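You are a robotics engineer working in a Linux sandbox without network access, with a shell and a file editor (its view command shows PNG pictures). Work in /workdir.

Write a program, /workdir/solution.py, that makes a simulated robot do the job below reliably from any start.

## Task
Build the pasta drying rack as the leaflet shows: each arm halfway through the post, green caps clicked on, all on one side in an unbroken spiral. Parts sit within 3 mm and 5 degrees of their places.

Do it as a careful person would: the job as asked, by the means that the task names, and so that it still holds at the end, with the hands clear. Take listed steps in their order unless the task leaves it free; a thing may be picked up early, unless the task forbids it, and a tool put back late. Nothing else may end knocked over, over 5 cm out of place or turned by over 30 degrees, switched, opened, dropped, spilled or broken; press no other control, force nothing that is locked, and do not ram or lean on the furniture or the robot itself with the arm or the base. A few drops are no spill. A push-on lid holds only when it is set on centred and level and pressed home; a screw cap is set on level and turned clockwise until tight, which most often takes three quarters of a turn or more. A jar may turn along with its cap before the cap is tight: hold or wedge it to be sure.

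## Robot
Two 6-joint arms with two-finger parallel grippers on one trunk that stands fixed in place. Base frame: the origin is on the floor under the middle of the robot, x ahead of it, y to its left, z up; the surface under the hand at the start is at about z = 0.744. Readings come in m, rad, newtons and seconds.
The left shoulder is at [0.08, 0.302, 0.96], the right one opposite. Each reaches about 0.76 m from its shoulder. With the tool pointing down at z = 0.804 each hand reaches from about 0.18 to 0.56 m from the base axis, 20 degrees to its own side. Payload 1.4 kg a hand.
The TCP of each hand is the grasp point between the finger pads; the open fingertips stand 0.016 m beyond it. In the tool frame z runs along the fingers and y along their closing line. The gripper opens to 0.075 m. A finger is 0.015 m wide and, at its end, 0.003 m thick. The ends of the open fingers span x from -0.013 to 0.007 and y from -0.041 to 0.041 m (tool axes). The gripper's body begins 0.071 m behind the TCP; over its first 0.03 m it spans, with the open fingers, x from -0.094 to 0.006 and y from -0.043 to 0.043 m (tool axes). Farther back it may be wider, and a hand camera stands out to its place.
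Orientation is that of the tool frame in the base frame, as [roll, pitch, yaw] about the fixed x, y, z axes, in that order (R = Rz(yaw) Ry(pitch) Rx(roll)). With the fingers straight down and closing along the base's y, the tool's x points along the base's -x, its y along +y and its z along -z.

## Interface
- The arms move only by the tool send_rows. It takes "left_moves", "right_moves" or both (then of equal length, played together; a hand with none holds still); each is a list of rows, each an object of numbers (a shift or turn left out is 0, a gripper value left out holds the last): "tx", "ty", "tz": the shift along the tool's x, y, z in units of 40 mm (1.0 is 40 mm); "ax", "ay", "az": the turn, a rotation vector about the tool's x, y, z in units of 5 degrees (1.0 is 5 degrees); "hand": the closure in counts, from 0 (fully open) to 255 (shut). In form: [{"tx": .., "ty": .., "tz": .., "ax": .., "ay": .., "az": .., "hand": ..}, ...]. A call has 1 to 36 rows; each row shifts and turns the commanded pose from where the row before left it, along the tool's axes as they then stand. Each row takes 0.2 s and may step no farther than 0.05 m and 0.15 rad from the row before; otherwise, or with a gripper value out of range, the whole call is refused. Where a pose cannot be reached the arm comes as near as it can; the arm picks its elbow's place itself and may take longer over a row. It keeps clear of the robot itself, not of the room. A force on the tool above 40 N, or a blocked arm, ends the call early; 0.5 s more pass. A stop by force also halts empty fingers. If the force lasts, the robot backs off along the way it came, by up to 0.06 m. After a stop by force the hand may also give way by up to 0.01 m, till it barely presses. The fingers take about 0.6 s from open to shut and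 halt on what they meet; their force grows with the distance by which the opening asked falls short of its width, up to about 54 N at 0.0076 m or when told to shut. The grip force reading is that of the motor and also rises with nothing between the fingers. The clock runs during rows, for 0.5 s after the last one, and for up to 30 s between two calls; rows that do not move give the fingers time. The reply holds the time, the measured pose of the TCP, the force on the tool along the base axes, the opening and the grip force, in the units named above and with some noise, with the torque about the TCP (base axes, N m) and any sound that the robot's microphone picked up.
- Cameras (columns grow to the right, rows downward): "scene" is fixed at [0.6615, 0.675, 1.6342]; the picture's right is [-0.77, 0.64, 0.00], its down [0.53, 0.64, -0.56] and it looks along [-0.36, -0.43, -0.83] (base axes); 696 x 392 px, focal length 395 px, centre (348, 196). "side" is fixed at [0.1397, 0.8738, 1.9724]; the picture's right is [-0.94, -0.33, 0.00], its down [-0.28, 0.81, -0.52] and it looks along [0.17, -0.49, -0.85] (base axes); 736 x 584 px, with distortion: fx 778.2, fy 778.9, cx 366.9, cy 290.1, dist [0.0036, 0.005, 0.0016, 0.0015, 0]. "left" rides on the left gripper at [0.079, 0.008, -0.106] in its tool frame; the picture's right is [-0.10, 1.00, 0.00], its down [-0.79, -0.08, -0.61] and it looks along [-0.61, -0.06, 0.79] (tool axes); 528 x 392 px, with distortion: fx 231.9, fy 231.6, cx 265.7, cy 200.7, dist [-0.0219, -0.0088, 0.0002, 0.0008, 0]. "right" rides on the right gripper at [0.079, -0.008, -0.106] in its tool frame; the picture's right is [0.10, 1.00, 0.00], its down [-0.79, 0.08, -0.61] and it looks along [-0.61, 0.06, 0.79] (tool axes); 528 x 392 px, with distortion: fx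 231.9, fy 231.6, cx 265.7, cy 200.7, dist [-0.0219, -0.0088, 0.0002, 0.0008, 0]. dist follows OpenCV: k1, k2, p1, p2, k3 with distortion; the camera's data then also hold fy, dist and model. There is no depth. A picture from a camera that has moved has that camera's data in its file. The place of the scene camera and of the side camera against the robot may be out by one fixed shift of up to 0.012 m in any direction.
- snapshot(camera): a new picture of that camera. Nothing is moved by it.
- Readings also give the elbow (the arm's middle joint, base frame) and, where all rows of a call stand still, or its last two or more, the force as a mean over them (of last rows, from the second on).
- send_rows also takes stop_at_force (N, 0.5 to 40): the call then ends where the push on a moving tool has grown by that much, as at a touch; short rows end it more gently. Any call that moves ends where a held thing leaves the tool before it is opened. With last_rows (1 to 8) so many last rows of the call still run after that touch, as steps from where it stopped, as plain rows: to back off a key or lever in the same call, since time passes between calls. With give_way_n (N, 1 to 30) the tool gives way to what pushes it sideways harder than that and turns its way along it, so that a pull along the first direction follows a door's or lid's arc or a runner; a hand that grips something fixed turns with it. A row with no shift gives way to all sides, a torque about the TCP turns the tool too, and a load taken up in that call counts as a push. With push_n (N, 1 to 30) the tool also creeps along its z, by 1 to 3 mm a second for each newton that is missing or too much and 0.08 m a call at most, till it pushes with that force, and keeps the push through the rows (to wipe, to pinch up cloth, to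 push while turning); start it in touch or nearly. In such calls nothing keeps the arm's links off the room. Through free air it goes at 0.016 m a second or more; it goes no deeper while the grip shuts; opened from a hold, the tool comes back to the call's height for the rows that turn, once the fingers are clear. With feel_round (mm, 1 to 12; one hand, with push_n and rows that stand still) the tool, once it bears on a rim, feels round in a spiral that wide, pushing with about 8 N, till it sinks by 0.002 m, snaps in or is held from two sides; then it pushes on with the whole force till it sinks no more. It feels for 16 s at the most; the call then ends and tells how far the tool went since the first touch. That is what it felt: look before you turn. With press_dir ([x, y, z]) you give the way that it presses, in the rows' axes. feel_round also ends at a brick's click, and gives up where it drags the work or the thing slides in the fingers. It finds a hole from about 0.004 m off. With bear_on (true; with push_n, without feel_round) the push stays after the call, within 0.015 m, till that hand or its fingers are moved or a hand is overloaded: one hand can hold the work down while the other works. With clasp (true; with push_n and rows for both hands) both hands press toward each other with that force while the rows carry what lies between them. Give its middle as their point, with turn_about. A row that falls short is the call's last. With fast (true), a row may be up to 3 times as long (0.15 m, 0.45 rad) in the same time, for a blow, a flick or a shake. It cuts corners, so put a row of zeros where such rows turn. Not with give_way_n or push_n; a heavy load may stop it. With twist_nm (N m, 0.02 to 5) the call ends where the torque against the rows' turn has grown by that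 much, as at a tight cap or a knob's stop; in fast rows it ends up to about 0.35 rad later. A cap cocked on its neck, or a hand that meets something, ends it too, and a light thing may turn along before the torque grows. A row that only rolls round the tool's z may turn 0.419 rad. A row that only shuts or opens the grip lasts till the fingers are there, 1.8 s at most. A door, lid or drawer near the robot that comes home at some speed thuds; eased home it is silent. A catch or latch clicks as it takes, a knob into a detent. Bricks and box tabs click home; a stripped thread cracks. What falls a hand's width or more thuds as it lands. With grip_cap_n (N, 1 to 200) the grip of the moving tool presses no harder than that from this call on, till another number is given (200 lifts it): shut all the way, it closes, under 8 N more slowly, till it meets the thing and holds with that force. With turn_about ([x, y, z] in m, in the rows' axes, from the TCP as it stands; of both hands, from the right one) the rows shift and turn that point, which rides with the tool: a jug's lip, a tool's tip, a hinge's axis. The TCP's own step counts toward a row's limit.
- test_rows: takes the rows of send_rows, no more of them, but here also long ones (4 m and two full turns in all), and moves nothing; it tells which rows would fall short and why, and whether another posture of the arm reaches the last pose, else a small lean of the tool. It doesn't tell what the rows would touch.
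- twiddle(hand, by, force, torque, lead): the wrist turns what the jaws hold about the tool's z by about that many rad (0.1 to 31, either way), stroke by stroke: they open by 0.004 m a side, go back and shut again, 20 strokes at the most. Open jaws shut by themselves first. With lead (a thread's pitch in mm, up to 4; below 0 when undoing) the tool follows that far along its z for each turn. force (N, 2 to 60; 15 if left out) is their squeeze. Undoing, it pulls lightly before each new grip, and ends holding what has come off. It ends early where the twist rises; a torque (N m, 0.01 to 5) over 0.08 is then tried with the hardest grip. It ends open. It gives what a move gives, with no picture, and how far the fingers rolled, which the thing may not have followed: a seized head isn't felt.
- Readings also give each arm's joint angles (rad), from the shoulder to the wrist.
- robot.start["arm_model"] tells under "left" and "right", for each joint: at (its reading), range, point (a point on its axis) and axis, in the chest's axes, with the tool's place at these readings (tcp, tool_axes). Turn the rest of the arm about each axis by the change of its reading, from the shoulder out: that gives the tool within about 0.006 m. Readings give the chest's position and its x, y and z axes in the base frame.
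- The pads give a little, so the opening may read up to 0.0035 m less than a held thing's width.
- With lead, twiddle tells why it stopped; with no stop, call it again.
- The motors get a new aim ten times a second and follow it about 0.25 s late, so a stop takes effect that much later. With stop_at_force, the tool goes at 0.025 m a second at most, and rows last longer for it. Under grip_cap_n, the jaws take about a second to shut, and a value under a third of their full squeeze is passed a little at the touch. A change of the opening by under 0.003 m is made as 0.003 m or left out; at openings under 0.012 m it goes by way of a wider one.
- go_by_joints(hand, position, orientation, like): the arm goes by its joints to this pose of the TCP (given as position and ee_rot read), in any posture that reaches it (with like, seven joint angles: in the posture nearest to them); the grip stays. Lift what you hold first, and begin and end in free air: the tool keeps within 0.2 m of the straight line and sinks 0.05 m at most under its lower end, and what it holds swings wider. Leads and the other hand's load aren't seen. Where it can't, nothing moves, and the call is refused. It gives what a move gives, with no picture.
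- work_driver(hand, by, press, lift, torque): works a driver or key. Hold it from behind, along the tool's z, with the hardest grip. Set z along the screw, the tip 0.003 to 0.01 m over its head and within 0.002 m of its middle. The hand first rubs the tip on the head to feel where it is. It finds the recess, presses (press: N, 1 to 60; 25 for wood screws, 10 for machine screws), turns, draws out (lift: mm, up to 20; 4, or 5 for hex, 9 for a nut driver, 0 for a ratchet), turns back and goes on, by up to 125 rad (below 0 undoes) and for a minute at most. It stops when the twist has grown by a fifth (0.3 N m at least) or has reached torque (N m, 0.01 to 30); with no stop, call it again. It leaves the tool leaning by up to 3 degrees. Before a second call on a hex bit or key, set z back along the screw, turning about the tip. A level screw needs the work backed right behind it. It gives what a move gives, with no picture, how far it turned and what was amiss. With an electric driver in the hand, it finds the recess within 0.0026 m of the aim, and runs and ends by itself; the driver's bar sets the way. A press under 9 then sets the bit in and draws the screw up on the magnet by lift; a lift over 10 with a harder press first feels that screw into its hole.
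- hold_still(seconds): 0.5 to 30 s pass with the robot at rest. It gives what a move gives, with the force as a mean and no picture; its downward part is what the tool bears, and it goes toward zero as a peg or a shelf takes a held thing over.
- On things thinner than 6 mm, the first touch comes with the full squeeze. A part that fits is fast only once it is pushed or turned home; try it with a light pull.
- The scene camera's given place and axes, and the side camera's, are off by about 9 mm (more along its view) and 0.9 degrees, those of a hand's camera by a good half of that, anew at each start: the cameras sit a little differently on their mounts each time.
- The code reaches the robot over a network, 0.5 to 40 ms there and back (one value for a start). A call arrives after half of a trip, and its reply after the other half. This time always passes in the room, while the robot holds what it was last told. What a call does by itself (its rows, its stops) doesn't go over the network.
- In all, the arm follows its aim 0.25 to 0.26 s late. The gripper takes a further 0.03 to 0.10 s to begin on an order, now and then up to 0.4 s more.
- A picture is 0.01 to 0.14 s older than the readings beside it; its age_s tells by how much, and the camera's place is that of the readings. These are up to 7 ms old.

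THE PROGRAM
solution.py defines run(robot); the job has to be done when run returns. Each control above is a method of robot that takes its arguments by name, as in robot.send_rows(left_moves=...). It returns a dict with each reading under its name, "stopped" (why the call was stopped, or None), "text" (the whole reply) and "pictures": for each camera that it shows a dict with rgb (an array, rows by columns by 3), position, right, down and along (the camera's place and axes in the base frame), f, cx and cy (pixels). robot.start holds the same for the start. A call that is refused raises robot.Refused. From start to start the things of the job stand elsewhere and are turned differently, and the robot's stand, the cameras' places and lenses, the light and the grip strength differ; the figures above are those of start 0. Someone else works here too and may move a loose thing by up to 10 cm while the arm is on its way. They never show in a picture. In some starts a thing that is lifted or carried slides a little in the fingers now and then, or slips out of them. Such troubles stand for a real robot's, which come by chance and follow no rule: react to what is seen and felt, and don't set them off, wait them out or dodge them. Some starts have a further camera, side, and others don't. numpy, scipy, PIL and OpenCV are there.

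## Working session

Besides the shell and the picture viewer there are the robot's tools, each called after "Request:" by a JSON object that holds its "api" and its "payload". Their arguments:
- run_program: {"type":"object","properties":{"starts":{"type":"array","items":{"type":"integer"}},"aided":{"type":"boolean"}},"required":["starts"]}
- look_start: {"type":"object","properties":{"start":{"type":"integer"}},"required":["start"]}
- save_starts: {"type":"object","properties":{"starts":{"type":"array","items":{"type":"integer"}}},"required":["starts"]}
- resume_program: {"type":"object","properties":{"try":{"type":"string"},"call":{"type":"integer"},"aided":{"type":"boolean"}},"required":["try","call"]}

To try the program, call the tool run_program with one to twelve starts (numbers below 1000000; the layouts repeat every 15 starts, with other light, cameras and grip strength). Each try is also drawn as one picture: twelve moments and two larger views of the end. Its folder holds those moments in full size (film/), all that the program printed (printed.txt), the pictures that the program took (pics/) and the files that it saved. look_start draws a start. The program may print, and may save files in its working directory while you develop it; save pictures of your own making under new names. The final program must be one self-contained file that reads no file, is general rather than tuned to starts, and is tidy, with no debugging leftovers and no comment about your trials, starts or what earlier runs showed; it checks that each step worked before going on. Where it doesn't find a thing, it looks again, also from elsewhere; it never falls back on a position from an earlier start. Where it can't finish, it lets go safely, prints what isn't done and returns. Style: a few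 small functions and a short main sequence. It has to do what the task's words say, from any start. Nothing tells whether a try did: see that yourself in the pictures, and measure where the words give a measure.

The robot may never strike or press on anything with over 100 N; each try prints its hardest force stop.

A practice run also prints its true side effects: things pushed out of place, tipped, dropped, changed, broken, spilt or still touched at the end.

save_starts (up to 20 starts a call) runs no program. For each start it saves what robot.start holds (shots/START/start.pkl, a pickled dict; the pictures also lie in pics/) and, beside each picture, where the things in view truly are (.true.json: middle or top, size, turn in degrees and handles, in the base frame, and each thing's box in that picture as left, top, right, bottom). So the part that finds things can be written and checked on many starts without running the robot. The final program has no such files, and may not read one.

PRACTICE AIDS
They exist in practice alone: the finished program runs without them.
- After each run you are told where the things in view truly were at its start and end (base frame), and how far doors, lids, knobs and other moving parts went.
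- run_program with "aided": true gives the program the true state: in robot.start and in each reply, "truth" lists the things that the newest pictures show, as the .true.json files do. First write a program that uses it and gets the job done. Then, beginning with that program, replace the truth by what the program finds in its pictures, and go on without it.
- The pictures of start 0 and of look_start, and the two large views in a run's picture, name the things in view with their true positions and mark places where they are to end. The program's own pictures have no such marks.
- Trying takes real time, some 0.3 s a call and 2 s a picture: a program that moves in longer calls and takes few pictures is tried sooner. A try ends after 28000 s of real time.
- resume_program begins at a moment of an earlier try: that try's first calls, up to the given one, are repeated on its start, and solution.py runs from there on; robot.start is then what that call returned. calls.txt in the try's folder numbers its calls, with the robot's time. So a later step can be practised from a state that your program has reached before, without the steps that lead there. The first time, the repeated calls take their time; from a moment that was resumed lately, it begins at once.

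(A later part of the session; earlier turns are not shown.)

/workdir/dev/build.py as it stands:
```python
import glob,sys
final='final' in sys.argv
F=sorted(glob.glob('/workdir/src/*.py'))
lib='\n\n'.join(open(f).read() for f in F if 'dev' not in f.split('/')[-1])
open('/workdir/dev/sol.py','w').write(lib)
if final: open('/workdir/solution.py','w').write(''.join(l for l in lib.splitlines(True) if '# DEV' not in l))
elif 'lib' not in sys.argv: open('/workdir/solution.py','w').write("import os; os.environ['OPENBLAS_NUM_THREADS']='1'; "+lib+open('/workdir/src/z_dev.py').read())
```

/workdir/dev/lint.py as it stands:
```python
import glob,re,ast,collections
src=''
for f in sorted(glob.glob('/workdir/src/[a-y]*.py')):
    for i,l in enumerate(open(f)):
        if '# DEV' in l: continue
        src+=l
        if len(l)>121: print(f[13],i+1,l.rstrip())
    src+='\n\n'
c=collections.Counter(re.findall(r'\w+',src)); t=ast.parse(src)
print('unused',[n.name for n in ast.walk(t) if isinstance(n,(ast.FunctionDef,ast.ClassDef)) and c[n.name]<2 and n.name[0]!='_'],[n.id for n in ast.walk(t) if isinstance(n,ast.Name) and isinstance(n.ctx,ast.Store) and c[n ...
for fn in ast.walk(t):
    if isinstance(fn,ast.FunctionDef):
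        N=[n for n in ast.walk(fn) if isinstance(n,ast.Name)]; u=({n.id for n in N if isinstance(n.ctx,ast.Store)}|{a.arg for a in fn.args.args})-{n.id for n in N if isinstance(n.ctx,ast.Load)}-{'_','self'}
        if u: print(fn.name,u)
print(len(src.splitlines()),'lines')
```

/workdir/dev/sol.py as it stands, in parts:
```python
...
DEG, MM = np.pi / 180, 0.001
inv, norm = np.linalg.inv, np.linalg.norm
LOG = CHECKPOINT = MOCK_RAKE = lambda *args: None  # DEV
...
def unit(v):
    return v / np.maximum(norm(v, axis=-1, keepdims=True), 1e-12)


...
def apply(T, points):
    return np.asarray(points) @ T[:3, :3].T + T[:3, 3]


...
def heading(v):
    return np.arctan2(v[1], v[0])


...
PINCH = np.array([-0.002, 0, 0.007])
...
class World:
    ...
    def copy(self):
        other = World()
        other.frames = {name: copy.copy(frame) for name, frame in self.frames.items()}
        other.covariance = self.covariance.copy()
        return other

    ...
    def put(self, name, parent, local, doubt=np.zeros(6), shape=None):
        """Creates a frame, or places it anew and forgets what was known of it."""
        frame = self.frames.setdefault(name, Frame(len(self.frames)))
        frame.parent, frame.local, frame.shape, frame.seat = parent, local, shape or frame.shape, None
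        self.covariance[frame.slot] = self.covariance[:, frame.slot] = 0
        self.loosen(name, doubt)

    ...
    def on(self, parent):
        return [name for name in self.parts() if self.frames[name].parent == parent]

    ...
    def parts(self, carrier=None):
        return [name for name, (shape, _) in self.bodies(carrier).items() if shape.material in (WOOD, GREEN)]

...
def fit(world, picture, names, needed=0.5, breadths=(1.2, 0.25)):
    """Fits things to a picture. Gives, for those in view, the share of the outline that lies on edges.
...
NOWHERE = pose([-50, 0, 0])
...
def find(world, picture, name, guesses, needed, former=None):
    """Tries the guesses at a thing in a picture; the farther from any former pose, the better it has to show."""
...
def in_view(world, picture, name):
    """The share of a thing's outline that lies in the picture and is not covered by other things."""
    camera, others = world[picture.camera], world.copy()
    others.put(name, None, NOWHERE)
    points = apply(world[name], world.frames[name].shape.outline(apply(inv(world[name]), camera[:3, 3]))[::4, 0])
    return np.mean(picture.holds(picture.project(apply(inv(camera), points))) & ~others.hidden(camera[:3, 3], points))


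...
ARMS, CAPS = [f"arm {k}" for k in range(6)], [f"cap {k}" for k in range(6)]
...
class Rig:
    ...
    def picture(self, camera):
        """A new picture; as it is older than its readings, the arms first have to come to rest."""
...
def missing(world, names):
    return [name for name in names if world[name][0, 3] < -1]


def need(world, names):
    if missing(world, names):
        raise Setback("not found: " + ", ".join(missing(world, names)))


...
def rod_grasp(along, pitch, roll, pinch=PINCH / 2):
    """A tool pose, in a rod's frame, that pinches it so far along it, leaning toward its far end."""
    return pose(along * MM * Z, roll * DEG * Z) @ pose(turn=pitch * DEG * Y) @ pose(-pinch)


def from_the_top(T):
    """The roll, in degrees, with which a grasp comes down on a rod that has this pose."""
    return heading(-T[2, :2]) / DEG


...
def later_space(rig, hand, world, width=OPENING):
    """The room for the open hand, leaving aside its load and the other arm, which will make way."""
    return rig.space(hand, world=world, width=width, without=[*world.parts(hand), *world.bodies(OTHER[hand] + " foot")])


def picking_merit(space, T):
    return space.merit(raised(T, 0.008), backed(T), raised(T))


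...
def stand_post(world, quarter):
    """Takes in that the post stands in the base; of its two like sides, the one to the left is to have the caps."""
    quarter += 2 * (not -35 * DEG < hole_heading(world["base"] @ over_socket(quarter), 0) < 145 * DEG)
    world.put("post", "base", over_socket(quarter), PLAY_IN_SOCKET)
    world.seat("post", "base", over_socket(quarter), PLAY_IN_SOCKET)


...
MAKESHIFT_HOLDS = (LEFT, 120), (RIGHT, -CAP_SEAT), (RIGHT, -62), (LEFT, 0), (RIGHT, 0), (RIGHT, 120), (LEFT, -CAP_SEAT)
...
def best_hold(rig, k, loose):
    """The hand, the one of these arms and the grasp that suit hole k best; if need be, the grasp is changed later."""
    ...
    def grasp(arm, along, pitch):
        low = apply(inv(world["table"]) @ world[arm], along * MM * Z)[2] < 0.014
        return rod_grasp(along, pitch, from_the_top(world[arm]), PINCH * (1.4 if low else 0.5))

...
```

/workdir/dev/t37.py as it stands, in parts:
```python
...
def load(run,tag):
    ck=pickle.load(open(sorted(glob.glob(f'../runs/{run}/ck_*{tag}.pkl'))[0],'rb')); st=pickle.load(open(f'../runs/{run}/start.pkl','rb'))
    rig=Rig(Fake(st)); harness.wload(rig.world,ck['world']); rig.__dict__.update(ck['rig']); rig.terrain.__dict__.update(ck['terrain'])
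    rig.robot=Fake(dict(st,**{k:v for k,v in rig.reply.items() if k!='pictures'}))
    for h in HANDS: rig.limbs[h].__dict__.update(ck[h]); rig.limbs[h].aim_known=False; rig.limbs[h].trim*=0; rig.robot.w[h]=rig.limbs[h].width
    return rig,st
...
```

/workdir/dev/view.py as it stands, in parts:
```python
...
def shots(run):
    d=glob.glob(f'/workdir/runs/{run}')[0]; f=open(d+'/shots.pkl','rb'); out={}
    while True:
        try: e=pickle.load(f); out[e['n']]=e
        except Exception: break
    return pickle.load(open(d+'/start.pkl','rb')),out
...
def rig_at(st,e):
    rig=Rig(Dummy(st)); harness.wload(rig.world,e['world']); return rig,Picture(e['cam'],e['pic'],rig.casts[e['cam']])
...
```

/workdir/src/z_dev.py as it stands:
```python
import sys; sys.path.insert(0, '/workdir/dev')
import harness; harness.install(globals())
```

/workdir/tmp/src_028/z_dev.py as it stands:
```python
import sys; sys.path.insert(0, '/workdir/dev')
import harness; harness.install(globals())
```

```bash
cd /workdir; sed -n 356,450p runs/038_start1701/out.txt | cut -c1-160 | grep -v "send\|find base\|holes"; cat src/e_find.py
```

```text
SETBACK Setback('injected drop') ['mount_first_arm', 'mount_arm', 'thread_arm', 'feel']
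Setback at mount first arm: injected drop.
   see#230 scene b:91 p:99 | b[-1,5,0]y-172t0 p[1,5,2]y-82t0
   find arm 0 [ 0.4 -0.2] 0.58
   find arm 0 [ 0.8 -0.1] 0.3
   find arm 0 [ 0.8 -0.1] 0.48
   find arm 0 [ 0.6 -0.2] 0.35
   find arm 0 [ 0.6 -0.2] 0.32
   find arm 0 [0.4 0.2] 0.53
   find arm 0 [0.4 0.2] 0.47
   find arm 0 [0.5 0.2] 0.59
   find arm 0 [0.5 0.2] 0.54
   find arm 0 [0.5 0.1] 0.89
   find arm 0 [0.5 0.1] 0.8
   find arm 0 [0.5 0. ] 0.88
   find arm 0 [0.5 0. ] 0.85
   see#231 side  b:42 | b[-1,5,0]y-172t0
   find arm 0 [ 0.4 -0.2] 0.53
   find arm 0 [ 0.6 -0.4] -0.02
   find arm 0 [ 0.6 -0.4] 0.53
   find arm 0 [ 0.5 -0.4] 0.25
   find arm 0 [ 0.5 -0.4] 0.07
   find arm 0 [ 0.9 -0.2] 0.32
   find arm 0 [ 0.9 -0.2] 0.32
   find arm 0 [ 0.9 -0.2] 0.34
   find arm 0 [ 0.9 -0.2] 0.36
   find arm 0 [ 0.8 -0.2] 0.33
   find arm 0 [ 0.8 -0.2] 0.33
   find arm 0 [ 0.8 -0.2] 0.37
   find arm 0 [ 0.8 -0.2] 0.27
   see#232 left  b:100 p:96 | b[0,5,0]y-172t0 p[1,4,2]y-82t0
   find arm 0 [ 0.4 -0.2] -0.0
   find arm 0 [0.4 0.2] 0.29
   find arm 0 [0.4 0.2] 0.32
   find arm 0 [0.5 0.2] 0.39
   find arm 0 [0.5 0.2] 0.54
   find arm 0 [0.4 0.2] 0.4
   find arm 0 [0.4 0.2] 0.46
   find arm 0 [0.5 0.2] 0.44
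   find arm 0 [0.5 0.2] 0.47
   find arm 0 [0.5 0.1] 0.42
   find arm 0 [0.5 0.1] 0.51
   find arm 0 [0.5 0.1] 0.41
   find arm 0 [0.5 0.1] 0.54
   see#233 right b:97 a0:31 | b[0,5,0]y-172t0
   find arm 0 [ 0.4 -0.2] 0.65
   find arm 0 [ 0.5 -0. ] 0.62
   find arm 0 [ 0.5 -0. ] 0.76
   find arm 0 [ 0.6 -0.6] 0.28
   find arm 0 [ 0.6 -0.6] 0.37
   find arm 0 [ 0.5 -0. ] 0.6
   find arm 0 [ 0.5 -0. ] 0.57
   find arm 0 [ 0.5 -0. ] 0.58
   find arm 0 [ 0.5 -0. ] 0.68
   find arm 0 [ 0.5 -0.2] 0.73
   find arm 0 [ 0.5 -0.2] 0.6
   find arm 0 [ 0.5 -0.3] 0.83
   find arm 0 [ 0.5 -0.3] 0.71
   flip arm 0 0.3103448275862069 1
   see#236 right b:56 p:95 a0:28 | b[0,5,0]y-172t0 p[1,5,2]y-82t0
   forget arm 0
   find arm 0 [ 0.4 -0.2] 0.23
   find arm 0 [ 0.4 -0.1] 0.34
   find arm 0 [ 0.4 -0.1] 0.41
   find arm 0 [ 0.5 -0.1] 0.58
   find arm 0 [ 0.5 -0.1] 0.65
   find arm 0 [ 0.5 -0.2] 0.53
   find arm 0 [ 0.5 -0.2] 0.51
   find arm 0 [ 0.6 -0.3] 0.41
   find arm 0 [ 0.6 -0.3] 0.14
   find arm 0 [ 0.5 -0.3] 0.33
   find arm 0 [ 0.5 -0.3] 0.25
   find arm 0 [ 0.5 -0.2] 0.25
   find arm 0 [ 0.5 -0.2] 0.36
   rod arm 0 -0.65
ARM 0 113
  best take an arm (16, 0)
# ---------------------------------------------------------------- finding things on the table

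CELL = 0.005
GRID = np.dstack(np.meshgrid(np.arange(0, 1, CELL), np.arange(-0.8, 0.85, CELL), indexing="ij"))
NOWHERE = pose([-50, 0, 0])


def distance_to(mask):
    return cv2.distanceTransform(np.uint8(~mask), cv2.DIST_L2, 5) * CELL


def grown(mask, metres):
    return distance_to(mask) <= metres


def cells(points):
    index = np.rint((points[..., :2] - GRID[0, 0]) / CELL).astype(int)
    return tuple(np.clip(index, 0, np.array(GRID.shape[:2]) - 1).T)


def footprint(bodies, corner=GRID[0, 0], size=GRID.shape[:2]):
    """The cells that these bodies cover, seen from above."""
    mask = np.zeros(size, np.uint8)
    for shape, T in bodies:
        for solid in shape.solids:
            points = (apply(T, solid.corners)[:, :2] - corner)[:, ::-1] / CELL
            cv2.fillConvexPoly(mask, cv2.convexHull(np.int32(np.rint(points * 8))), 1, shift=3)
    return mask > 0


def hull(mask):
    image = np.uint8(mask)
    return cv2.fillConvexPoly(image, cv2.convexHull(cv2.findNonZero(image)), 1) > 0 if mask.any() else mask


def from_above(world, picture, image, height):
    """A map of a picture laid onto the cells at some height over the table, and the cells that show no known thing."""
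    points = np.dstack([GRID, np.full(GRID.shape[:2], world["table"][2, 3] + height)]).reshape(-1, 3)
    eye, pixels = world[picture.camera][:3, 3], picture.project(apply(inv(world[picture.camera]), points))
    seen = picture.holds(pixels) & (unit(eye - points)[:, 2] > 0.5)
    seen[seen] = ~world.hidden(eye, points[seen]) & ~world.hidden(eye, 2 * points[seen] - eye, (POST, ARM, CAP))
    seen = seen.reshape(GRID.shape[:2])
    return (sample(image, pixels.reshape(GRID.shape)).T * seen.T).T, seen


def peaks(scores, turns):
    """The two best places, from a map of scores for each turn."""
    turn, score, spots = np.argmax(scores, axis=0), np.max(scores, axis=0), []
    while score.max() > 0 and len(spots) < 2:
        cell = np.unravel_index(score.argmax(), score.shape)
        spots.append(pose([*GRID[cell], 0], turns[turn[cell]] * Z))
        score[norm(GRID - GRID[cell], axis=2) < 0.04] = 0
    return spots


def mean_under(values, mask):
    return cv2.filter2D(values, -1, mask / mask.sum(), borderType=cv2.BORDER_CONSTANT)


def likely_spots(materials, seen, bodies, turns):
    """The places where the footprint of these bodies shows in its material, with bare table round it."""
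    materials = materials * grown(hull(~grown(materials[..., BLUE] < 0.7, 0.011)), 0.03)[..., None]
    half = int(max(norm(apply(T, shape.points)[:, :2], axis=1).max() for shape, T in bodies) / CELL) + 9
    scores = []
    for turn in turns:
        inner = footprint([(shape, pose(turn=turn * Z) @ T) for shape, T in bodies], -half * CELL, (2 * half + 1,) * 2)
        filled = mean_under(materials[..., bodies[-1][0].material] + np.float32(0.3) * ~seen, inner)
        bare = mean_under(materials[..., BLUE] + np.float32(0.4) * ~seen, grown(inner, 0.036) & ~grown(inner, 0.016))
        scores.append((filled + 0.6 * bare) * (filled > 0.6) * (bare > 0.3))
    return peaks(scores, turns)


# A guess at where a thing is consists of a spot on the table, the thing's stance there and the doubt about the spot.
HALF_TURN, LYING = np.arange(0, 180, 4) * DEG, pose(turn=np.pi / 2 * Y)
STANDING, ON_ITS_SIDE = pose(CAP_HALF * MM * Z), pose(CAP_RADIUS * MM * Z) @ LYING


def all_round(stance, count):
    return [pose(turn=2 * np.pi * i / count * Z) @ stance for i in range(count)]


def lying(shape, height, roll):
    return all_round(pose(height * MM * Z) @ LYING @ pose(-shape.centre, roll * DEG * Z), 2)


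def spot_under(T, point):
    """The spot on the table under a point of a lying rod that has this pose."""
    return pose(apply(T, point) * (X + Y), heading(T[:3, 2]) * Z)


def level_guesses(stances, world, picture, name):
    """Guesses at a large thing that rests level in one of these stances, with bare table round it."""
    bodies = [(shape, stances[0] @ inv(world[name]) @ T) for shape, T in world.bodies(name).values()]
    low = [(shape, T) for shape, T in bodies if apply(T, shape.centre)[2] < 0.06]
    view = from_above(world, picture, picture.material, np.mean([apply(T, shape.centre)[2] for shape, T in low]))
    return itertools.product(likely_spots(*view, low, HALF_TURN), stances, [spread((12, 12, 0), 4 * Z)])


def cap_guesses(stances, world, picture, name):
    """Guesses at a cap in one of these stances, on the table or on the base."""
    floor = BASE_THICK * MM * footprint([(BASE, world["base"])])
    materials, seen = from_above(world, picture, picture.material, floor + CAP_HALF * MM)
    materials[..., BLUE] += materials[..., WOOD] * grown(footprint(world.bodies("table").values()), 0.02)
    spots = likely_spots(materials, seen, [(world.frames[name].shape, STANDING)], [0])
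    return [(raised(spot, floor[cells(spot[:3, 3])]), stance, spread((12, 12, 0), 20 * Z * (stance is not STANDING)))
            for spot in spots for stance in stances]


def rod_guesses(terrain, former_poses, world, picture, name):
    """Guesses at a rod that may lie across other things: where it was, and streaks paler than the wood beside them."""
    shape, paleness = world.frames[name].shape, picture.light[..., 1] * picture.material[..., WOOD]
    radius, rolls = (POST_RADIUS, (0, 90)) if name == "post" else (ARM_RADIUS, (0,))
    index, doubt = (GRID - GRID[0, 0])[..., ::-1] / CELL, spread((20, 6, 7), (0, 3, 3))
    if name in former_poses:
        former = inv(world["table"]) @ former_poses[name]
        yield spot_under(former, shape.centre), inv(spot_under(former, shape.centre)) @ former, doubt / 2
    for height in radius + np.array([2, 20, 38]):
        view, scores = from_above(world, picture, paleness, height * MM)[0], []
        for turn in HALF_TURN:
            across = np.array([np.cos(turn), -np.sin(turn)]) * (radius + 5) * MM / CELL
            streak = 1 - (np.maximum(sample(view, index + across), sample(view, index - across)) + 0.02) / (view + 0.02)
            line = footprint([(ARM, pose(turn=turn * Z) @ LYING)], -30 * CELL, (61, 61))
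            scores.append(mean_under(streak.clip(0, 0.3), line) * (terrain.bare & (terrain.inland > 0.025)) - 0.04)
        stances = [stance for roll in rolls for stance in lying(shape, height, roll)]
        yield from itertools.product(peaks(scores, HALF_TURN), stances, [doubt])


def find(world, picture, name, guesses, needed, former=None):
    """Tries the guesses at a thing in a picture; the farther from any former pose, the better it has to show."""
    cleared, parts, best = world.copy(), world.parts(name), None
    cleared.put(name, "table", NOWHERE)
    taken = footprint(body for other, body in cleared.bodies("table").items()
                      if body[0] is world.frames[name].shape and not world.rides_on(other, "post"))
    for spot, stance, doubt in guesses(cleared, picture, name):
        trial = cleared.copy()
        share = try_guess(trial, picture, name, spot, stance, doubt)
        share -= 0 if former is None else 0.3 * norm(spot[:2, 3] - former[:2, 3])
        LOG('   find', name, spot[:2, 3], round(share, 2))  # DEV
        overlap = taken[footprint(trial.bodies(name).values())]
        if share > needed and overlap.sum() < 0.4 * overlap.size:
            best, needed = (trial, spot, doubt), share
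    if best is None:
        return False
    (trial, spot, doubt), settled = best, world.copy()
    settled.put(name, "table", trial.frames[name].local)
    settled.loosen(name, doubt * [8, 8, 1, 1, 1, 8], about=settled["table"] @ spot)
    as_seen = settled[picture.camera] @ inv(trial[picture.camera]) @ trial[name]
    settled.constrain(name, picture.camera, as_seen, spread(8, 4), as_seen)
    if max(fit(settled, picture, parts, breadths=(0.5, 0.2)).values(), default=0) <= 0.6:
        return False
    world.become(settled)
    return True


def try_guess(world, picture, name, spot, stance, doubt):
    """Puts a thing where a guess has it and fits it to a picture; tells how well it shows."""
    world.put(name, "table", spot @ stance)
    world.loosen(name, doubt, about=world["table"] @ spot)
    return shown(world, picture, world.parts(name), fit(world, picture, world.parts(name)))


def shown(world, picture, parts, shares):
    """How well some parts fit a picture, going by their shares, by how much of them is in view and by their marks."""
    return np.mean([shares.get(part, 0) * min(1, 1.25 * in_view(world, picture, part))
                    + 0.1 * marks_shown(world, picture, part) for part in parts])


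def marks_shown(world, picture, name):
    """How clearly a part shows that it lies this way round, from -1 to 1."""
    if name in CAPS:
        return cap_end_shown(world, picture, name)
    if name == "post":
        return np.clip(1.5 * max(holes_shown(world, picture, roll) for roll in range(0, 180, 10)), -1, 1)
    return (thick_end(world, picture, name, -129) - thick_end(world, picture, name, 121)) / 2 if name in ARMS else 0


def cap_end_shown(world, picture, cap):
    """How clearly the end of a cap that faces the camera is dark, if it is the mouth, or even, if it is not."""
    to_camera = inv(world[picture.camera]) @ world[cap]
    facing, ring = -unit(to_camera[:3, 3]) @ to_camera[:3, 2], np.array([T[:3, 0] for T in all_round(pose(), 12)])
    end = np.sign(facing) * CAP_HALF * Z
    pixels = [picture.project(apply(to_camera, (end + radius * ring) * MM)) for radius in (2.5, 8)]
    middle, rim = np.median(sample(picture.light, np.array(pixels))[..., 1], axis=1)
    return facing * np.clip((middle / (rim + 1e-3) - 0.78) / 0.2, -1, 1)


def thick_end(world, picture, arm, along):
    """How clearly an arm shows a head so far along it, from -1 to 1."""
    camera, centres = world[picture.camera], apply(world[arm], np.outer([along, 0.83 * along], MM * Z))
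    sight = unit(camera[:3, 3] - centres[0])
    points = centres[:, None] + np.outer(np.arange(-14, 15) * MM, unit(np.cross(world[arm][:3, 2], sight)))
    pixels = picture.project(apply(inv(camera), points.reshape(-1, 3)))
    if not picture.holds(pixels).all() or world.hidden(camera[:3, 3], centres + 0.02 * sight).any():
        return 0
    end, shaft = sample(picture.material, pixels.reshape(2, -1, 2))[..., WOOD].sum(1)
    return np.clip((end - shaft) / 3.5 - 1, -1, 1) * (5 < shaft < 20)


def in_view(world, picture, name):
    """The share of a thing's outline that lies in the picture and is not covered by other things."""
    camera, others = world[picture.camera], world.copy()
    others.put(name, None, NOWHERE)
    points = apply(world[name], world.frames[name].shape.outline(apply(inv(world[name]), camera[:3, 3]))[::4, 0])
    return np.mean(picture.holds(picture.project(apply(inv(camera), points))) & ~others.hidden(camera[:3, 3], points))


class Terrain:
    """Where the table is bare, and how high unknown things may stand where it is not."""

    def __init__(self):
        self.bare = np.zeros(GRID.shape[:2], bool)
        self.inland = self.height = np.zeros(GRID.shape[:2])

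    def add(self, world, picture):
        blue = from_above(world, picture, picture.material, 0)[0][..., BLUE] > 0.5
        self.bare |= grown(~grown(~blue, 0.006), 0.006)
        self.bare |= grown(footprint(world.bodies("table").values()), 0.015)
        _, patches, stats, _ = cv2.connectedComponentsWithStats(np.uint8(self.bare))
        table = hull(patches == 1 + stats[1:, cv2.CC_STAT_AREA].argmax())
        self.inland = distance_to(~table)
        unknown = grown(distance_to(self.bare | ~np.maximum.accumulate(table, axis=0)) > 0.011, 0.009)
        height = leaning_back(unknown, table)
        self.height = np.maximum(*(cv2.dilate(height - less, cv2.getStructuringElement(cv2.MORPH_ELLIPSE, (size, size)))
                                   for less, size in ((0, 7), (0.035, 13))))


def leaning_back(unknown, table):
    """The heights of things on these cells, if they lean away from the table's near edge as the leaflet does."""
    distance = norm(GRID, axis=2)
    inward = unit(GRID[table & (distance < distance[table].min() + 0.03)].mean(0))
    ahead = [unknown[cells(GRID - way * inward)].T for way in np.arange(0, 0.145, CELL)]
    return 1.9 * CELL * np.logical_and.accumulate(ahead).sum(0)
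```

```bash
cd /workdir/dev; cat > t90.py <<'E'
from t37 import *
import sol
sol.TRACE=lambda *a:None
np.set_printoptions(precision=3,suppress=True,linewidth=200)
for run,tag in (('038_start1217','step5'),('038_start1217','step7'),('038_start903','step7')):
    rig,st=load(run,tag); w=rig.world
    for arm in w.on('table'):
        if arm in ARMS:
            print(run,arm,w[arm][:3,3],w[arm][:3,2],'base',w['base'][:3,3], 'table',w['table'][2,3])
            spaces={h:later_space(rig,h,w) for h in HANDS}
            for hand,along in MAKESHIFT_HOLDS:
                low = apply(inv(w["table"]) @ w[arm], along * MM * Z)[2]
                print('  ',hand,along,round(low*1000),[round(1000*picking_merit(spaces[hand],w[arm]@rod_grasp(along,p,from_the_top(w[arm]),PINCH*(1.4 if low<.014 else .5)))) for p in range(40,141,10)])
print(PINCH)
E
python3 t90.py
```

```text
038_start1217 arm 0 [0.553 0.057 0.788] [-0.404  0.914 -0.021] base [0.514 0.038 0.781] table 0.7446557479787421
   left 120 41 [-136, -117, -97, -83, -71, -60, -53, -48, -46, -47, -52]
   right -129 46 [-68, -56, -50, -50, -50, -50, -50, -50, -50, -56, -67]
   right -62 45 [-50, -50, -50, -50, -50, -50, -50, -50, -57, -66, -80]
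   left 0 43 [-141, -128, -116, -106, -96, -88, -84, -82, -83, -88, -97]
   right 0 43 [-50, -50, -50, -50, -50, -50, -50, -53, -63, -74, -89]
   right 120 41 [-50, -50, -50, -50, -50, -50, -50, -59, -71, -86, -103]
   left -129 46 [-151, -141, -131, -123, -115, -110, -107, -107, -110, -116, -126]
038_start1217 arm 0 [0.553 0.057 0.788] [-0.404  0.915 -0.021] base [0.508 0.041 0.781] table 0.7446645895411322
   left 120 41 [-136, -117, -97, -83, -71, -60, -53, -48, -46, -47, -52]
   right -129 46 [-68, -57, -50, -50, -50, -50, -50, -50, -50, -56, -67]
   right -62 45 [-51, -50, -50, -50, -50, -50, -50, -50, -57, -67, -80]
   left 0 43 [-141, -128, -116, -106, -96, -88, -84, -82, -83, -88, -98]
   right 0 43 [-50, -50, -50, -50, -50, -50, -50, -54, -63, -75, -90]
   right 120 41 [-50, -50, -50, -50, -50, -50, -50, -59, -72, -86, -104]
   left -129 46 [-151, -141, -131, -123, -115, -110, -107, -107, -110, -116, -126]
038_start903 arm 1 [ 0.734 -0.106  0.752] [ 0.176  0.984 -0.006] base [0.52  0.02  0.779] table 0.7433898461616947
   left 120 8 [-79, -62, -50, -50, -50, -50, -50, -50, -50, -50, -50]
   right -129 9 [-50, -50, -50, -50, -50, -50, -50, -50, -58, -71, -88]
   right -62 9 [-50, -50, -50, -50, -50, -50, -50, -51, -63, -78, -95]
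   left 0 9 [-94, -75, -59, -50, -50, -50, -50, -50, -50, -50, -50]
   right 0 9 [-50, -50, -50, -50, -50, -50, -50, -53, -67, -83, -101]
   right 120 8 [-50, -50, -50, -50, -50, -50, -50, -57, -73, -91, -110]
   left -129 9 [-105, -85, -67, -51, -50, -50, -50, -50, -50, -50, -50]
[-0.002  0.     0.007]
```

```bash
cd /workdir/dev; cat view.py | head -60; cat e
```

```text
"""python3 view.py RUN "[call numbers]" cols scale [fit|raw|pre] [crop]: overlays of the program's pictures -> tmp/a.png"""
from cal import *
import cal,harness,glob
def shots(run):
    d=glob.glob(f'/workdir/runs/{run}')[0]; f=open(d+'/shots.pkl','rb'); out={}
    while True:
        try: e=pickle.load(f); out[e['n']]=e
        except Exception: break
    return pickle.load(open(d+'/start.pkl','rb')),out
class Dummy:
    def __init__(s,st): s.start=st
def rig_at(st,e):
    rig=Rig(Dummy(st)); harness.wload(rig.world,e['world']); return rig,Picture(e['cam'],e['pic'],rig.casts[e['cam']])
if __name__=='__main__':
    ims=[]; mode=sys.argv[5] if len(sys.argv)>5 else 'fit'; sc=float(sys.argv[4]); crop=eval(sys.argv[6]) if len(sys.argv)>6 else None
    for run,idx in zip(sys.argv[1].split(','),sys.argv[2].split(';')):
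      st,S=shots(run)
      for n in eval(idx):
        rig,p=rig_at(st,S[n]); w=rig.world
        if mode=='pre': dots(p,Outline(w,p,w.parts()).pixels,(0,255,255))
        if mode=='fit': fit(w,p,[k for k in w.parts()],0.0)
        im=canvas(p)
        if crop: im=im[crop[1]*3:crop[3]*3,crop[0]*3:crop[2]*3]
        im=cv2.resize(im,None,fx=sc/3,fy=sc/3,interpolation=cv2.INTER_AREA); cv2.putText(im,f'{run[-8:]} #{n} {S[n]["cam"]}',(3,14),0,.5,(0,255,255),1); ims.append(im)
    sheet(ims,int(sys.argv[3]))
def hit(w,p,name,px,z):
    T=inv(w[name])@w[p.camera]; xy=cv2.undistortPoints(np.array([[px]],float),np.array([[p.focal[0],0,p.centre[0]],[0,p.focal[1],p.centre[1]],[0,0,1]]),np.array(p.distortion,float))[0,0]
    d=T[:3,:3]@np.r_[xy,1]; return (T[:3,3]+d*(z*MM-T[2,3])/d[2])/MM
#!/bin/bash
# edit script from stdin (kept in tmp/edit.py), then build
[ "$1" = again ] || { echo "import sys; sys.path.insert(0,'/workdir/dev')"; echo "from ed import *"; cat; } > /workdir/tmp/edit.py
rm -rf /workdir/tmp/src_bak; cp -r /workdir/src /workdir/tmp/src_bak
python3 /workdir/tmp/edit.py 2>&1 | tail -4 | cut -c1-300; [ ${PIPESTATUS[0]} = 0 ] || { cp /workdir/tmp/src_bak/* /workdir/src/; exit 1; }
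python3 /workdir/dev/build.py && python3 -m py_compile /workdir/solution.py
```

```bash
cd /workdir/dev; cat > t91.py <<'E'
from view import *
import sol
sol.TRACE=lambda *a:None
st,S=shots('038_start1701')
for n in (231,232,233,236):
    rig,p=rig_at(st,S[n]); w=rig.world
    print(n,p.camera,w['arm 0'][:3,3],w['arm 0'][:3,2],in_view(w,p,'arm 0'),in_view(w,p,'base'),fit(w,p,w.parts()))
E
python3 t91.py; python3 view.py 038_start1701 "[230,231,232,233]" 2 1.2 pre
```

```text
231 side camera [0.52 0.07 0.78] [-0.43  0.9  -0.  ] 0.19834710743801653 0.24691358024691357 {'base': np.float64(0.42105263157894735), 'cap 1': np.float64(1.0), 'cap 2': np.float64(1.0), 'arm 0': np.float64(0.7777777777777778), 'arm 1': np.float64(0.8103448275862069), 'arm 2': np.float64(0.7982456140350878), 'arm 3': np.float64(0.925), 'arm 4': np.float64(0.9126984126984127), 'arm 5': np.float64(1.0)}
232 left camera [0.52 0.07 0.78] [-0.43  0.9   0.  ] 0.5163934426229508 0.7962962962962963 {'base': np.float64(1.0), 'post': np.float64(0.958904109589041), 'cap 0': np.float64(1.0), 'cap 1': np.float64(1.0), 'cap 2': np.float64(1.0), 'cap 3': np.float64(1.0), 'cap 4': np.float64(1.0), 'cap 5': np.float64(1.0), 'arm 0': np.float64(0.7446808510638298)}
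233 right camera [0.52 0.06 0.78] [-0.43  0.9  -0.  ] 0.5333333333333333 0.38271604938271603 {'base': np.float64(0.9655172413793104), 'arm 0': np.float64(0.3103448275862069), 'arm 1': np.float64(1.0), 'arm 2': np.float64(0.9629629629629629), 'arm 3': np.float64(0.9966329966329966), 'arm 4': np.float64(1.0), 'arm 5': np.float64(0.9836065573770492)}
236 right camera [ 0.53 -0.26  0.78] [-0.31  0.95 -0.02] 1.0 0.564625850340136 {'base': np.float64(0.5617977528089888), 'post': np.float64(0.9454545454545454), 'cap 4': np.float64(0.9361702127659575), 'arm 0': np.float64(0.2761061946902655), 'arm 1': np.float64(0.7926829268292683), 'arm 2': np.float64(0.9130434782608695), 'arm 3': np.float64(1.0), 'arm 4': np.float64(1.0), 'arm 5': np.float64(1.0)}
```

View /workdir/tmp/a.png

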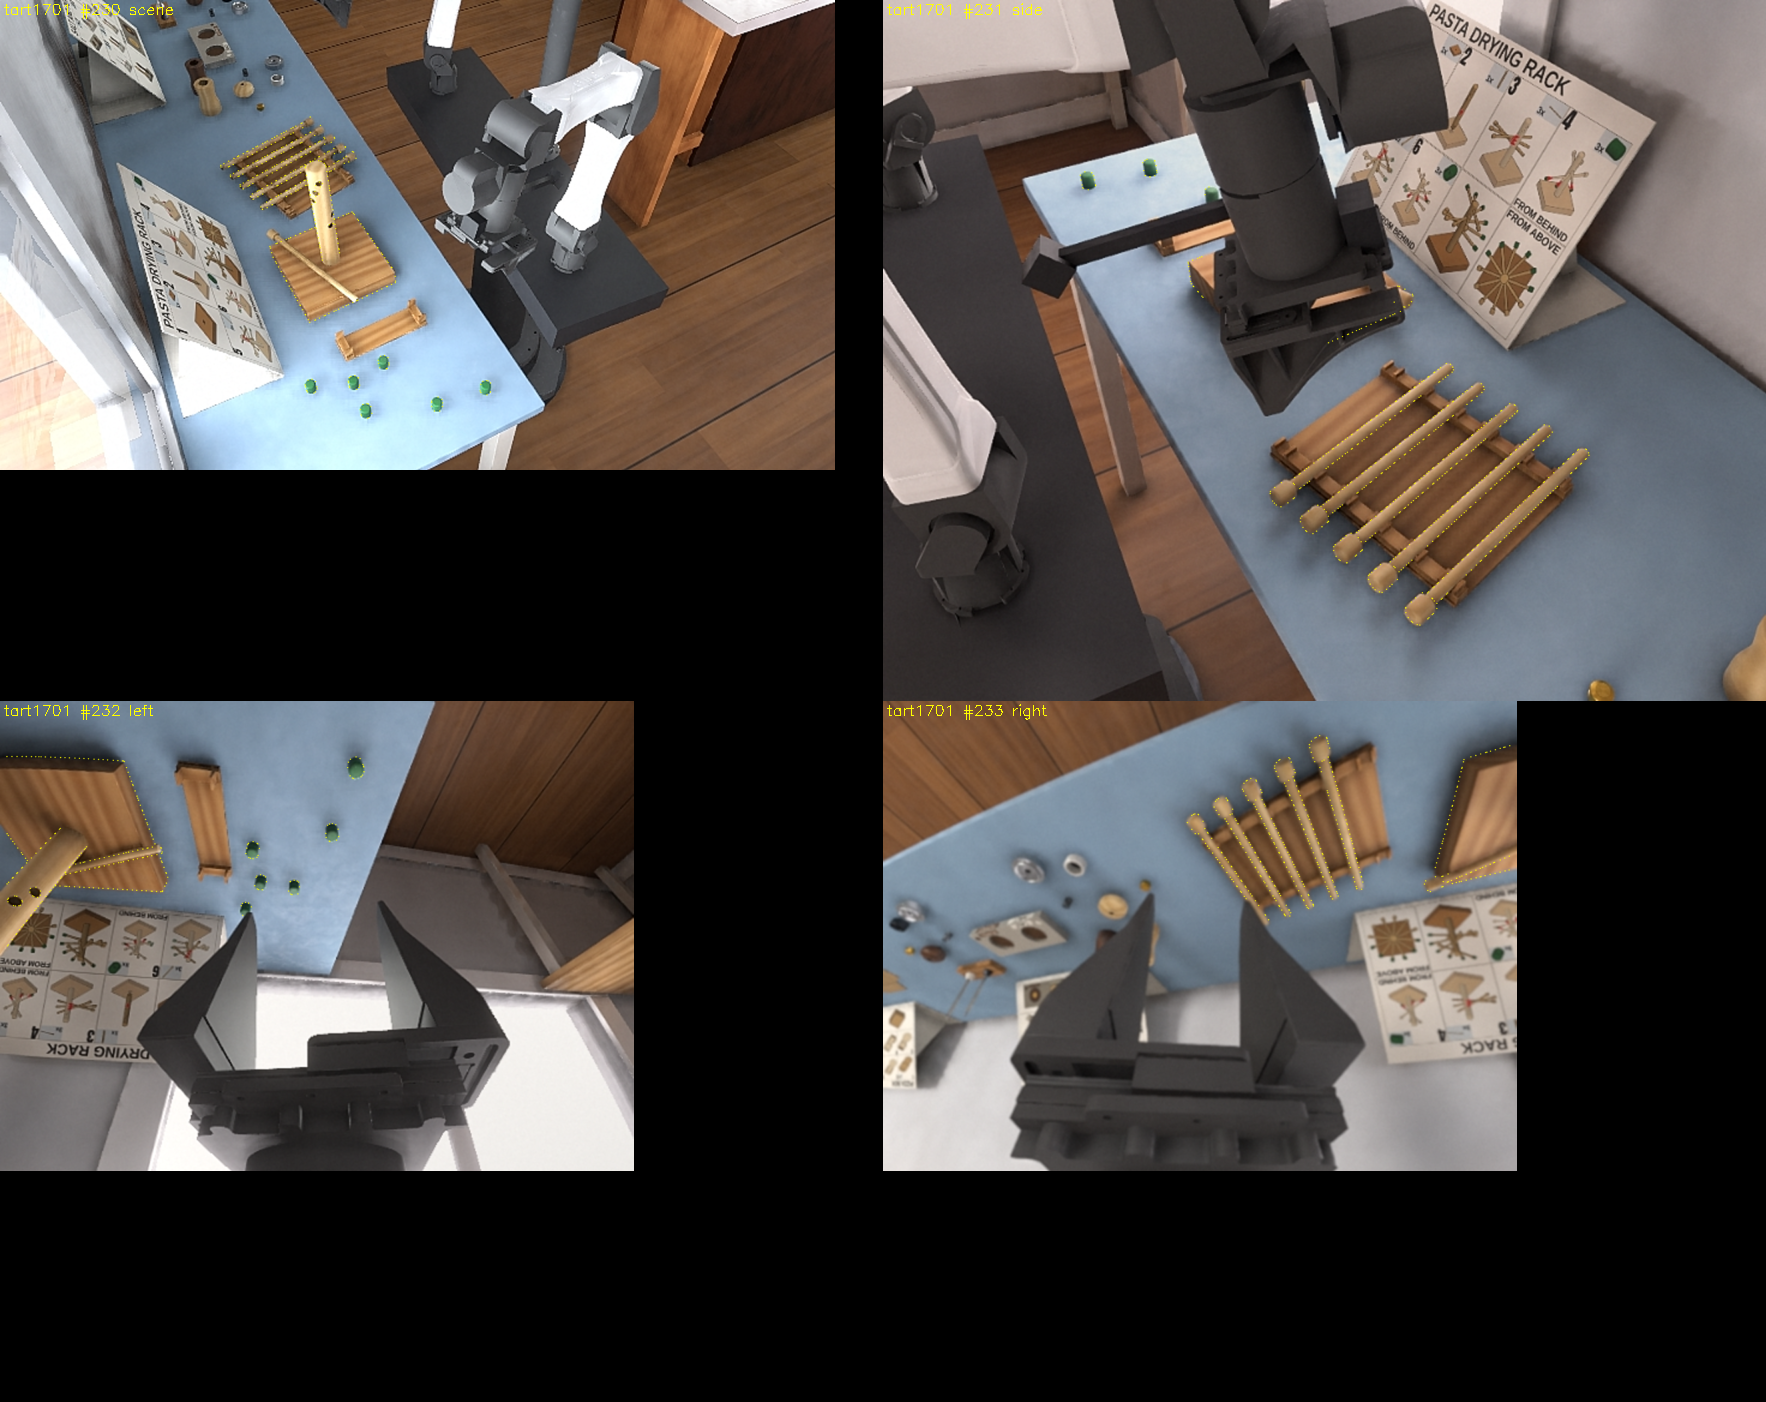

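```bash
cd /workdir; dev/e <<'E'
sub('h','''    steep = unit(world[picture.camera][:3, 3] - world[name][:3, 3])[2] > 0.6
    if share < 0.4 and steep and in_view(world, picture, parts[0]) > 0.7:
        LOG('   forget', name)  # DEV
        world.put(name, "table", NOWHERE)
    elif share < 0.92 and name in rig.doubtful.difference(CAPS, missing(world, [name])):
        second = world.copy()
        found = find(second, picture, name, guesses, max(share + 0.05, 0.78), rig.taken_from.get(name))
''','''    if share > 0.92 or missing(world, [name]):
        return
    steep, visible = unit(world[picture.camera][:3, 3] - world[name][:3, 3])[2] > 0.6, in_view(world, picture, parts[0])
    if share < 0.4 and steep and visible > 0.7:
        LOG('   forget', name)  # DEV
        world.put(name, "table", NOWHERE)
    elif name in rig.doubtful.difference(CAPS):
        second = world.copy()
        found = find(second, picture, name, guesses, max(share + 0.05, 0.78, 1.45 - visible), rig.taken_from.get(name))
''')
sub('j','''    if scores[roll] > max(scores[0], 0) + 0.3:
        if seated:
            stand_post(world, round(heading(world.frames["post"].local[:3, 0]) / (np.pi / 2)) + 1)
        else:
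''','''    if scores[roll] > max(scores[0], 0) + 0.3:
        if seated:
            stand_post(world, seated_quarter(world) + 1)
        else:
''')
sub('j','''def find_post_in_socket(''','''def seated_quarter(world):
    return round(heading(world.frames["post"].local[:3, 0]) / (np.pi / 2))


def find_post_in_socket(''')
sub('h','''        rig.doubtful.remove(name)
    need(world, ["base", "post"])
''','''        rig.doubtful.remove(name)
    need(world, ["base", "post"])
    if "post" in world.on("base") and not rig.threaded:
        stand_post(world, seated_quarter(world))
''')
sub('k','''    def grasp(arm, along, pitch):
        low = apply(inv(world["table"]) @ world[arm], along * MM * Z)[2] < 0.014
        return rod_grasp(along, pitch, from_the_top(world[arm]), PINCH * (1.4 if low else 0.5))
''','''    def grasp(arm, along, pitch, roll=0):
        low = apply(inv(world["table"]) @ world[arm], along * MM * Z)[2] < 0.014
        return rod_grasp(along, pitch, from_the_top(world[arm]) + roll, PINCH * (1.4 if low else 0.5))
''')
sub('k','''        options = [(0.002 * (i + j) + abs(pitch - 80) * 1e-4, (hand, arm, along, pitch)) for i, arm in enumerate(loose)
                   for j, (hand, along) in enumerate(MAKESHIFT_HOLDS) for pitch in range(40, 141, 10)]
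''','''        options = [(0.002 * (i + j) + (abs(pitch - 80) + 3 * abs(roll)) * 1e-4, (hand, arm, along, pitch, roll))
                   for i, arm in enumerate(loose) for j, (hand, along) in enumerate(MAKESHIFT_HOLDS)
                   for pitch in range(40, 141, 10) for roll in range(-60, 61, 12)]
''')
E
cd dev; cat > t90.py <<'E'
from t37 import *
import sol,time
sol.TRACE=lambda *a:None
np.set_printoptions(precision=3,suppress=True,linewidth=200)
for run,tag in (('038_start1217','step5'),('038_start1217','step7'),('038_start903','step7')):
    rig,st=load(run,tag); w=rig.world
    for arm in w.on('table'):
        if arm in ARMS:
            print(run,arm,w[arm][:3,3],w[arm][:3,2],'base',w['base'][:3,3], 'table',w['table'][2,3])
            spaces={h:later_space(rig,h,w) for h in HANDS}
            for hand,along in MAKESHIFT_HOLDS:
              for ph in (.5,1.4):
                low = apply(inv(w["table"]) @ w[arm], along * MM * Z)[2]
                print('  ',hand,along,ph,round(low*1000),[max(round(1000*picking_merit(spaces[hand],w[arm]@rod_grasp(along,p,from_the_top(w[arm])+r,PINCH*ph))) for p in range(40,141,10)) for r in range(-72,73,12)])
            t=time.time()
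            try: print(best_hold(rig,3,[arm])[:2])
            except NoWay as e: print(e)
            print(time.time()-t)
E
python3 t90.py
```

```text
038_start1217 arm 0 [0.553 0.057 0.788] [-0.404  0.914 -0.021] base [0.514 0.038 0.781] table 0.7446557479787421
   left 120 0.5 41 [0, 6, 10, 3, 0, -45, -46, -43, 4, 10, -9, -73, -131]
   left 120 1.4 41 [-3, 9, 10, 8, 1, -44, -45, -42, 5, 7, -8, -81, -135]
   right -129 0.5 46 [-5, -6, -7, -10, -10, -50, -50, -70, -96, -121, -145, -168, -191]
   right -129 1.4 46 [0, 0, -5, -5, -10, -50, -50, -71, -97, -122, -146, -169, -192]
   right -62 0.5 45 [-9, -10, -10, -16, -25, -50, -50, -66, -93, -118, -142, -166, -189]
   right -62 1.4 45 [-8, -10, -10, -17, -22, -50, -50, -68, -94, -119, -143, -167, -190]
   left 0 0.5 43 [-18, -16, -41, -58, -71, -80, -82, -78, -68, -71, -76, -75, -74]
   left 0 1.4 43 [-18, -13, -41, -58, -71, -80, -82, -77, -68, -70, -74, -73, -77]
   right 0 0.5 43 [-15, -15, -11, -14, -27, -50, -50, -59, -86, -111, -135, -160, -185]
   right 0 1.4 43 [-12, -13, -11, -16, -24, -50, -50, -61, -87, -112, -137, -161, -186]
   right 120 0.5 41 [8, -5, -6, -15, -23, -50, -50, -50, -57, -85, -114, -142, -171]
   right 120 1.4 41 [8, 1, -7, -15, -18, -50, -50, -50, -59, -87, -115, -144, -172]
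   left -129 0.5 46 [-18, -27, -54, -74, -92, -104, -107, -101, -89, -81, -81, -83, -67]
   left -129 1.4 46 [-17, -26, -54, -74, -92, -104, -107, -101, -89, -81, -83, -86, -70]
no way to thread arm 0
0.813286542892456
038_start1217 arm 0 [0.553 0.057 0.788] [-0.404  0.915 -0.021] base [0.508 0.041 0.781] table 0.7446645895411322
   left 120 0.5 41 [-1, -2, -1, -2, -1, -45, -46, -43, -3, -5, -9, -73, -131]
   left 120 1.4 41 [-3, -1, 0, 0, 1, -44, -45, -42, 1, -1, -8, -80, -135]
   right -129 0.5 46 [4, 5, 6, 7, 9, -50, -50, -70, -96, -121, -145, -169, -191]
   right -129 1.4 46 [4, 5, 6, 7, 9, -50, -50, -71, -97, -122, -146, -169, -192]
   right -62 0.5 45 [-10, -12, -12, -8, -4, -50, -50, -67, -93, -118, -143, -166, -189]
   right -62 1.4 45 [-8, -13, -12, -8, -2, -50, -50, -68, -94, -119, -144, -167, -190]
   left 0 0.5 43 [-18, -16, -41, -58, -71, -80, -82, -78, -68, -71, -76, -75, -74]
   left 0 1.4 43 [-18, -14, -41, -58, -71, -80, -82, -78, -69, -70, -74, -73, -77]
   right 0 0.5 43 [-15, -16, -13, -18, -16, -50, -50, -59, -86, -111, -136, -160, -185]
   right 0 1.4 43 [-17, -14, -14, -16, -16, -50, -50, -61, -87, -112, -137, -161, -186]
   right 120 0.5 41 [1, 1, 2, -16, -24, -50, -50, -50, -57, -86, -114, -142, -171]
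   right 120 1.4 41 [0, 0, 1, -14, -16, -50, -50, -50, -59, -88, -116, -144, -172]
   left -129 0.5 46 [-23, -29, -54, -74, -92, -104, -107, -101, -89, -81, -81, -83, -67]
   left -129 1.4 46 [-21, -25, -54, -74, -92, -104, -107, -101, -89, -81, -83, -86, -70]
('right', 'arm 0')
1.295638084411621
038_start903 arm 1 [ 0.734 -0.106  0.752] [ 0.176  0.984 -0.006] base [0.52  0.02  0.779] table 0.7433898461616947
   left 120 0.5 8 [-22, -50, -50, -50, -50, -50, -50, -50, -69, -96, -123, -150, -178]
   left 120 1.4 8 [-22, -32, -50, -50, -50, -50, -50, -50, -70, -98, -124, -151, -178]
   right -129 0.5 9 [-9, -8, -7, -6, -50, -50, -50, -50, -68, -95, -122, -148, -176]
   right -129 1.4 9 [-7, -5, -3, -1, -50, -50, -50, -50, -70, -97, -123, -149, -176]
   right -62 0.5 9 [-9, -9, -8, -6, -50, -50, -50, -50, -51, -80, -109, -138, -167]
   right -62 1.4 9 [-7, -6, -4, -3, -50, -50, -50, -50, -53, -82, -111, -139, -168]
   left 0 0.5 9 [-50, -50, -50, -50, -50, -50, -50, -50, -50, -74, -105, -136, -166]
   left 0 1.4 9 [-50, -50, -50, -50, -50, -50, -50, -50, -50, -76, -106, -137, -169]
   right 0 0.5 9 [-12, -9, -8, -9, -50, -50, -50, -50, -50, -65, -94, -120, -144]
   right 0 1.4 9 [-11, -7, -6, -4, -50, -50, -50, -50, -50, -67, -97, -122, -147]
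   right 120 0.5 8 [-50, -50, -50, -50, -50, -50, -50, -50, -50, -50, -60, -82, -104]
   right 120 1.4 8 [-40, -50, -50, -50, -50, -50, -50, -50, -50, -50, -62, -84, -106]
   left -129 0.5 9 [-50, -50, -50, -50, -50, -50, -50, -50, -50, -50, -75, -102, -129]
   left -129 1.4 9 [-50, -50, -50, -50, -50, -50, -50, -50, -50, -50, -76, -104, -131]
no way to take an arm
2.0194578170776367
```

```bash
cd /workdir; python3 dev/lint.py; python3 dev/build.py
```

```text
unused ['run'] []
2719 lines
```

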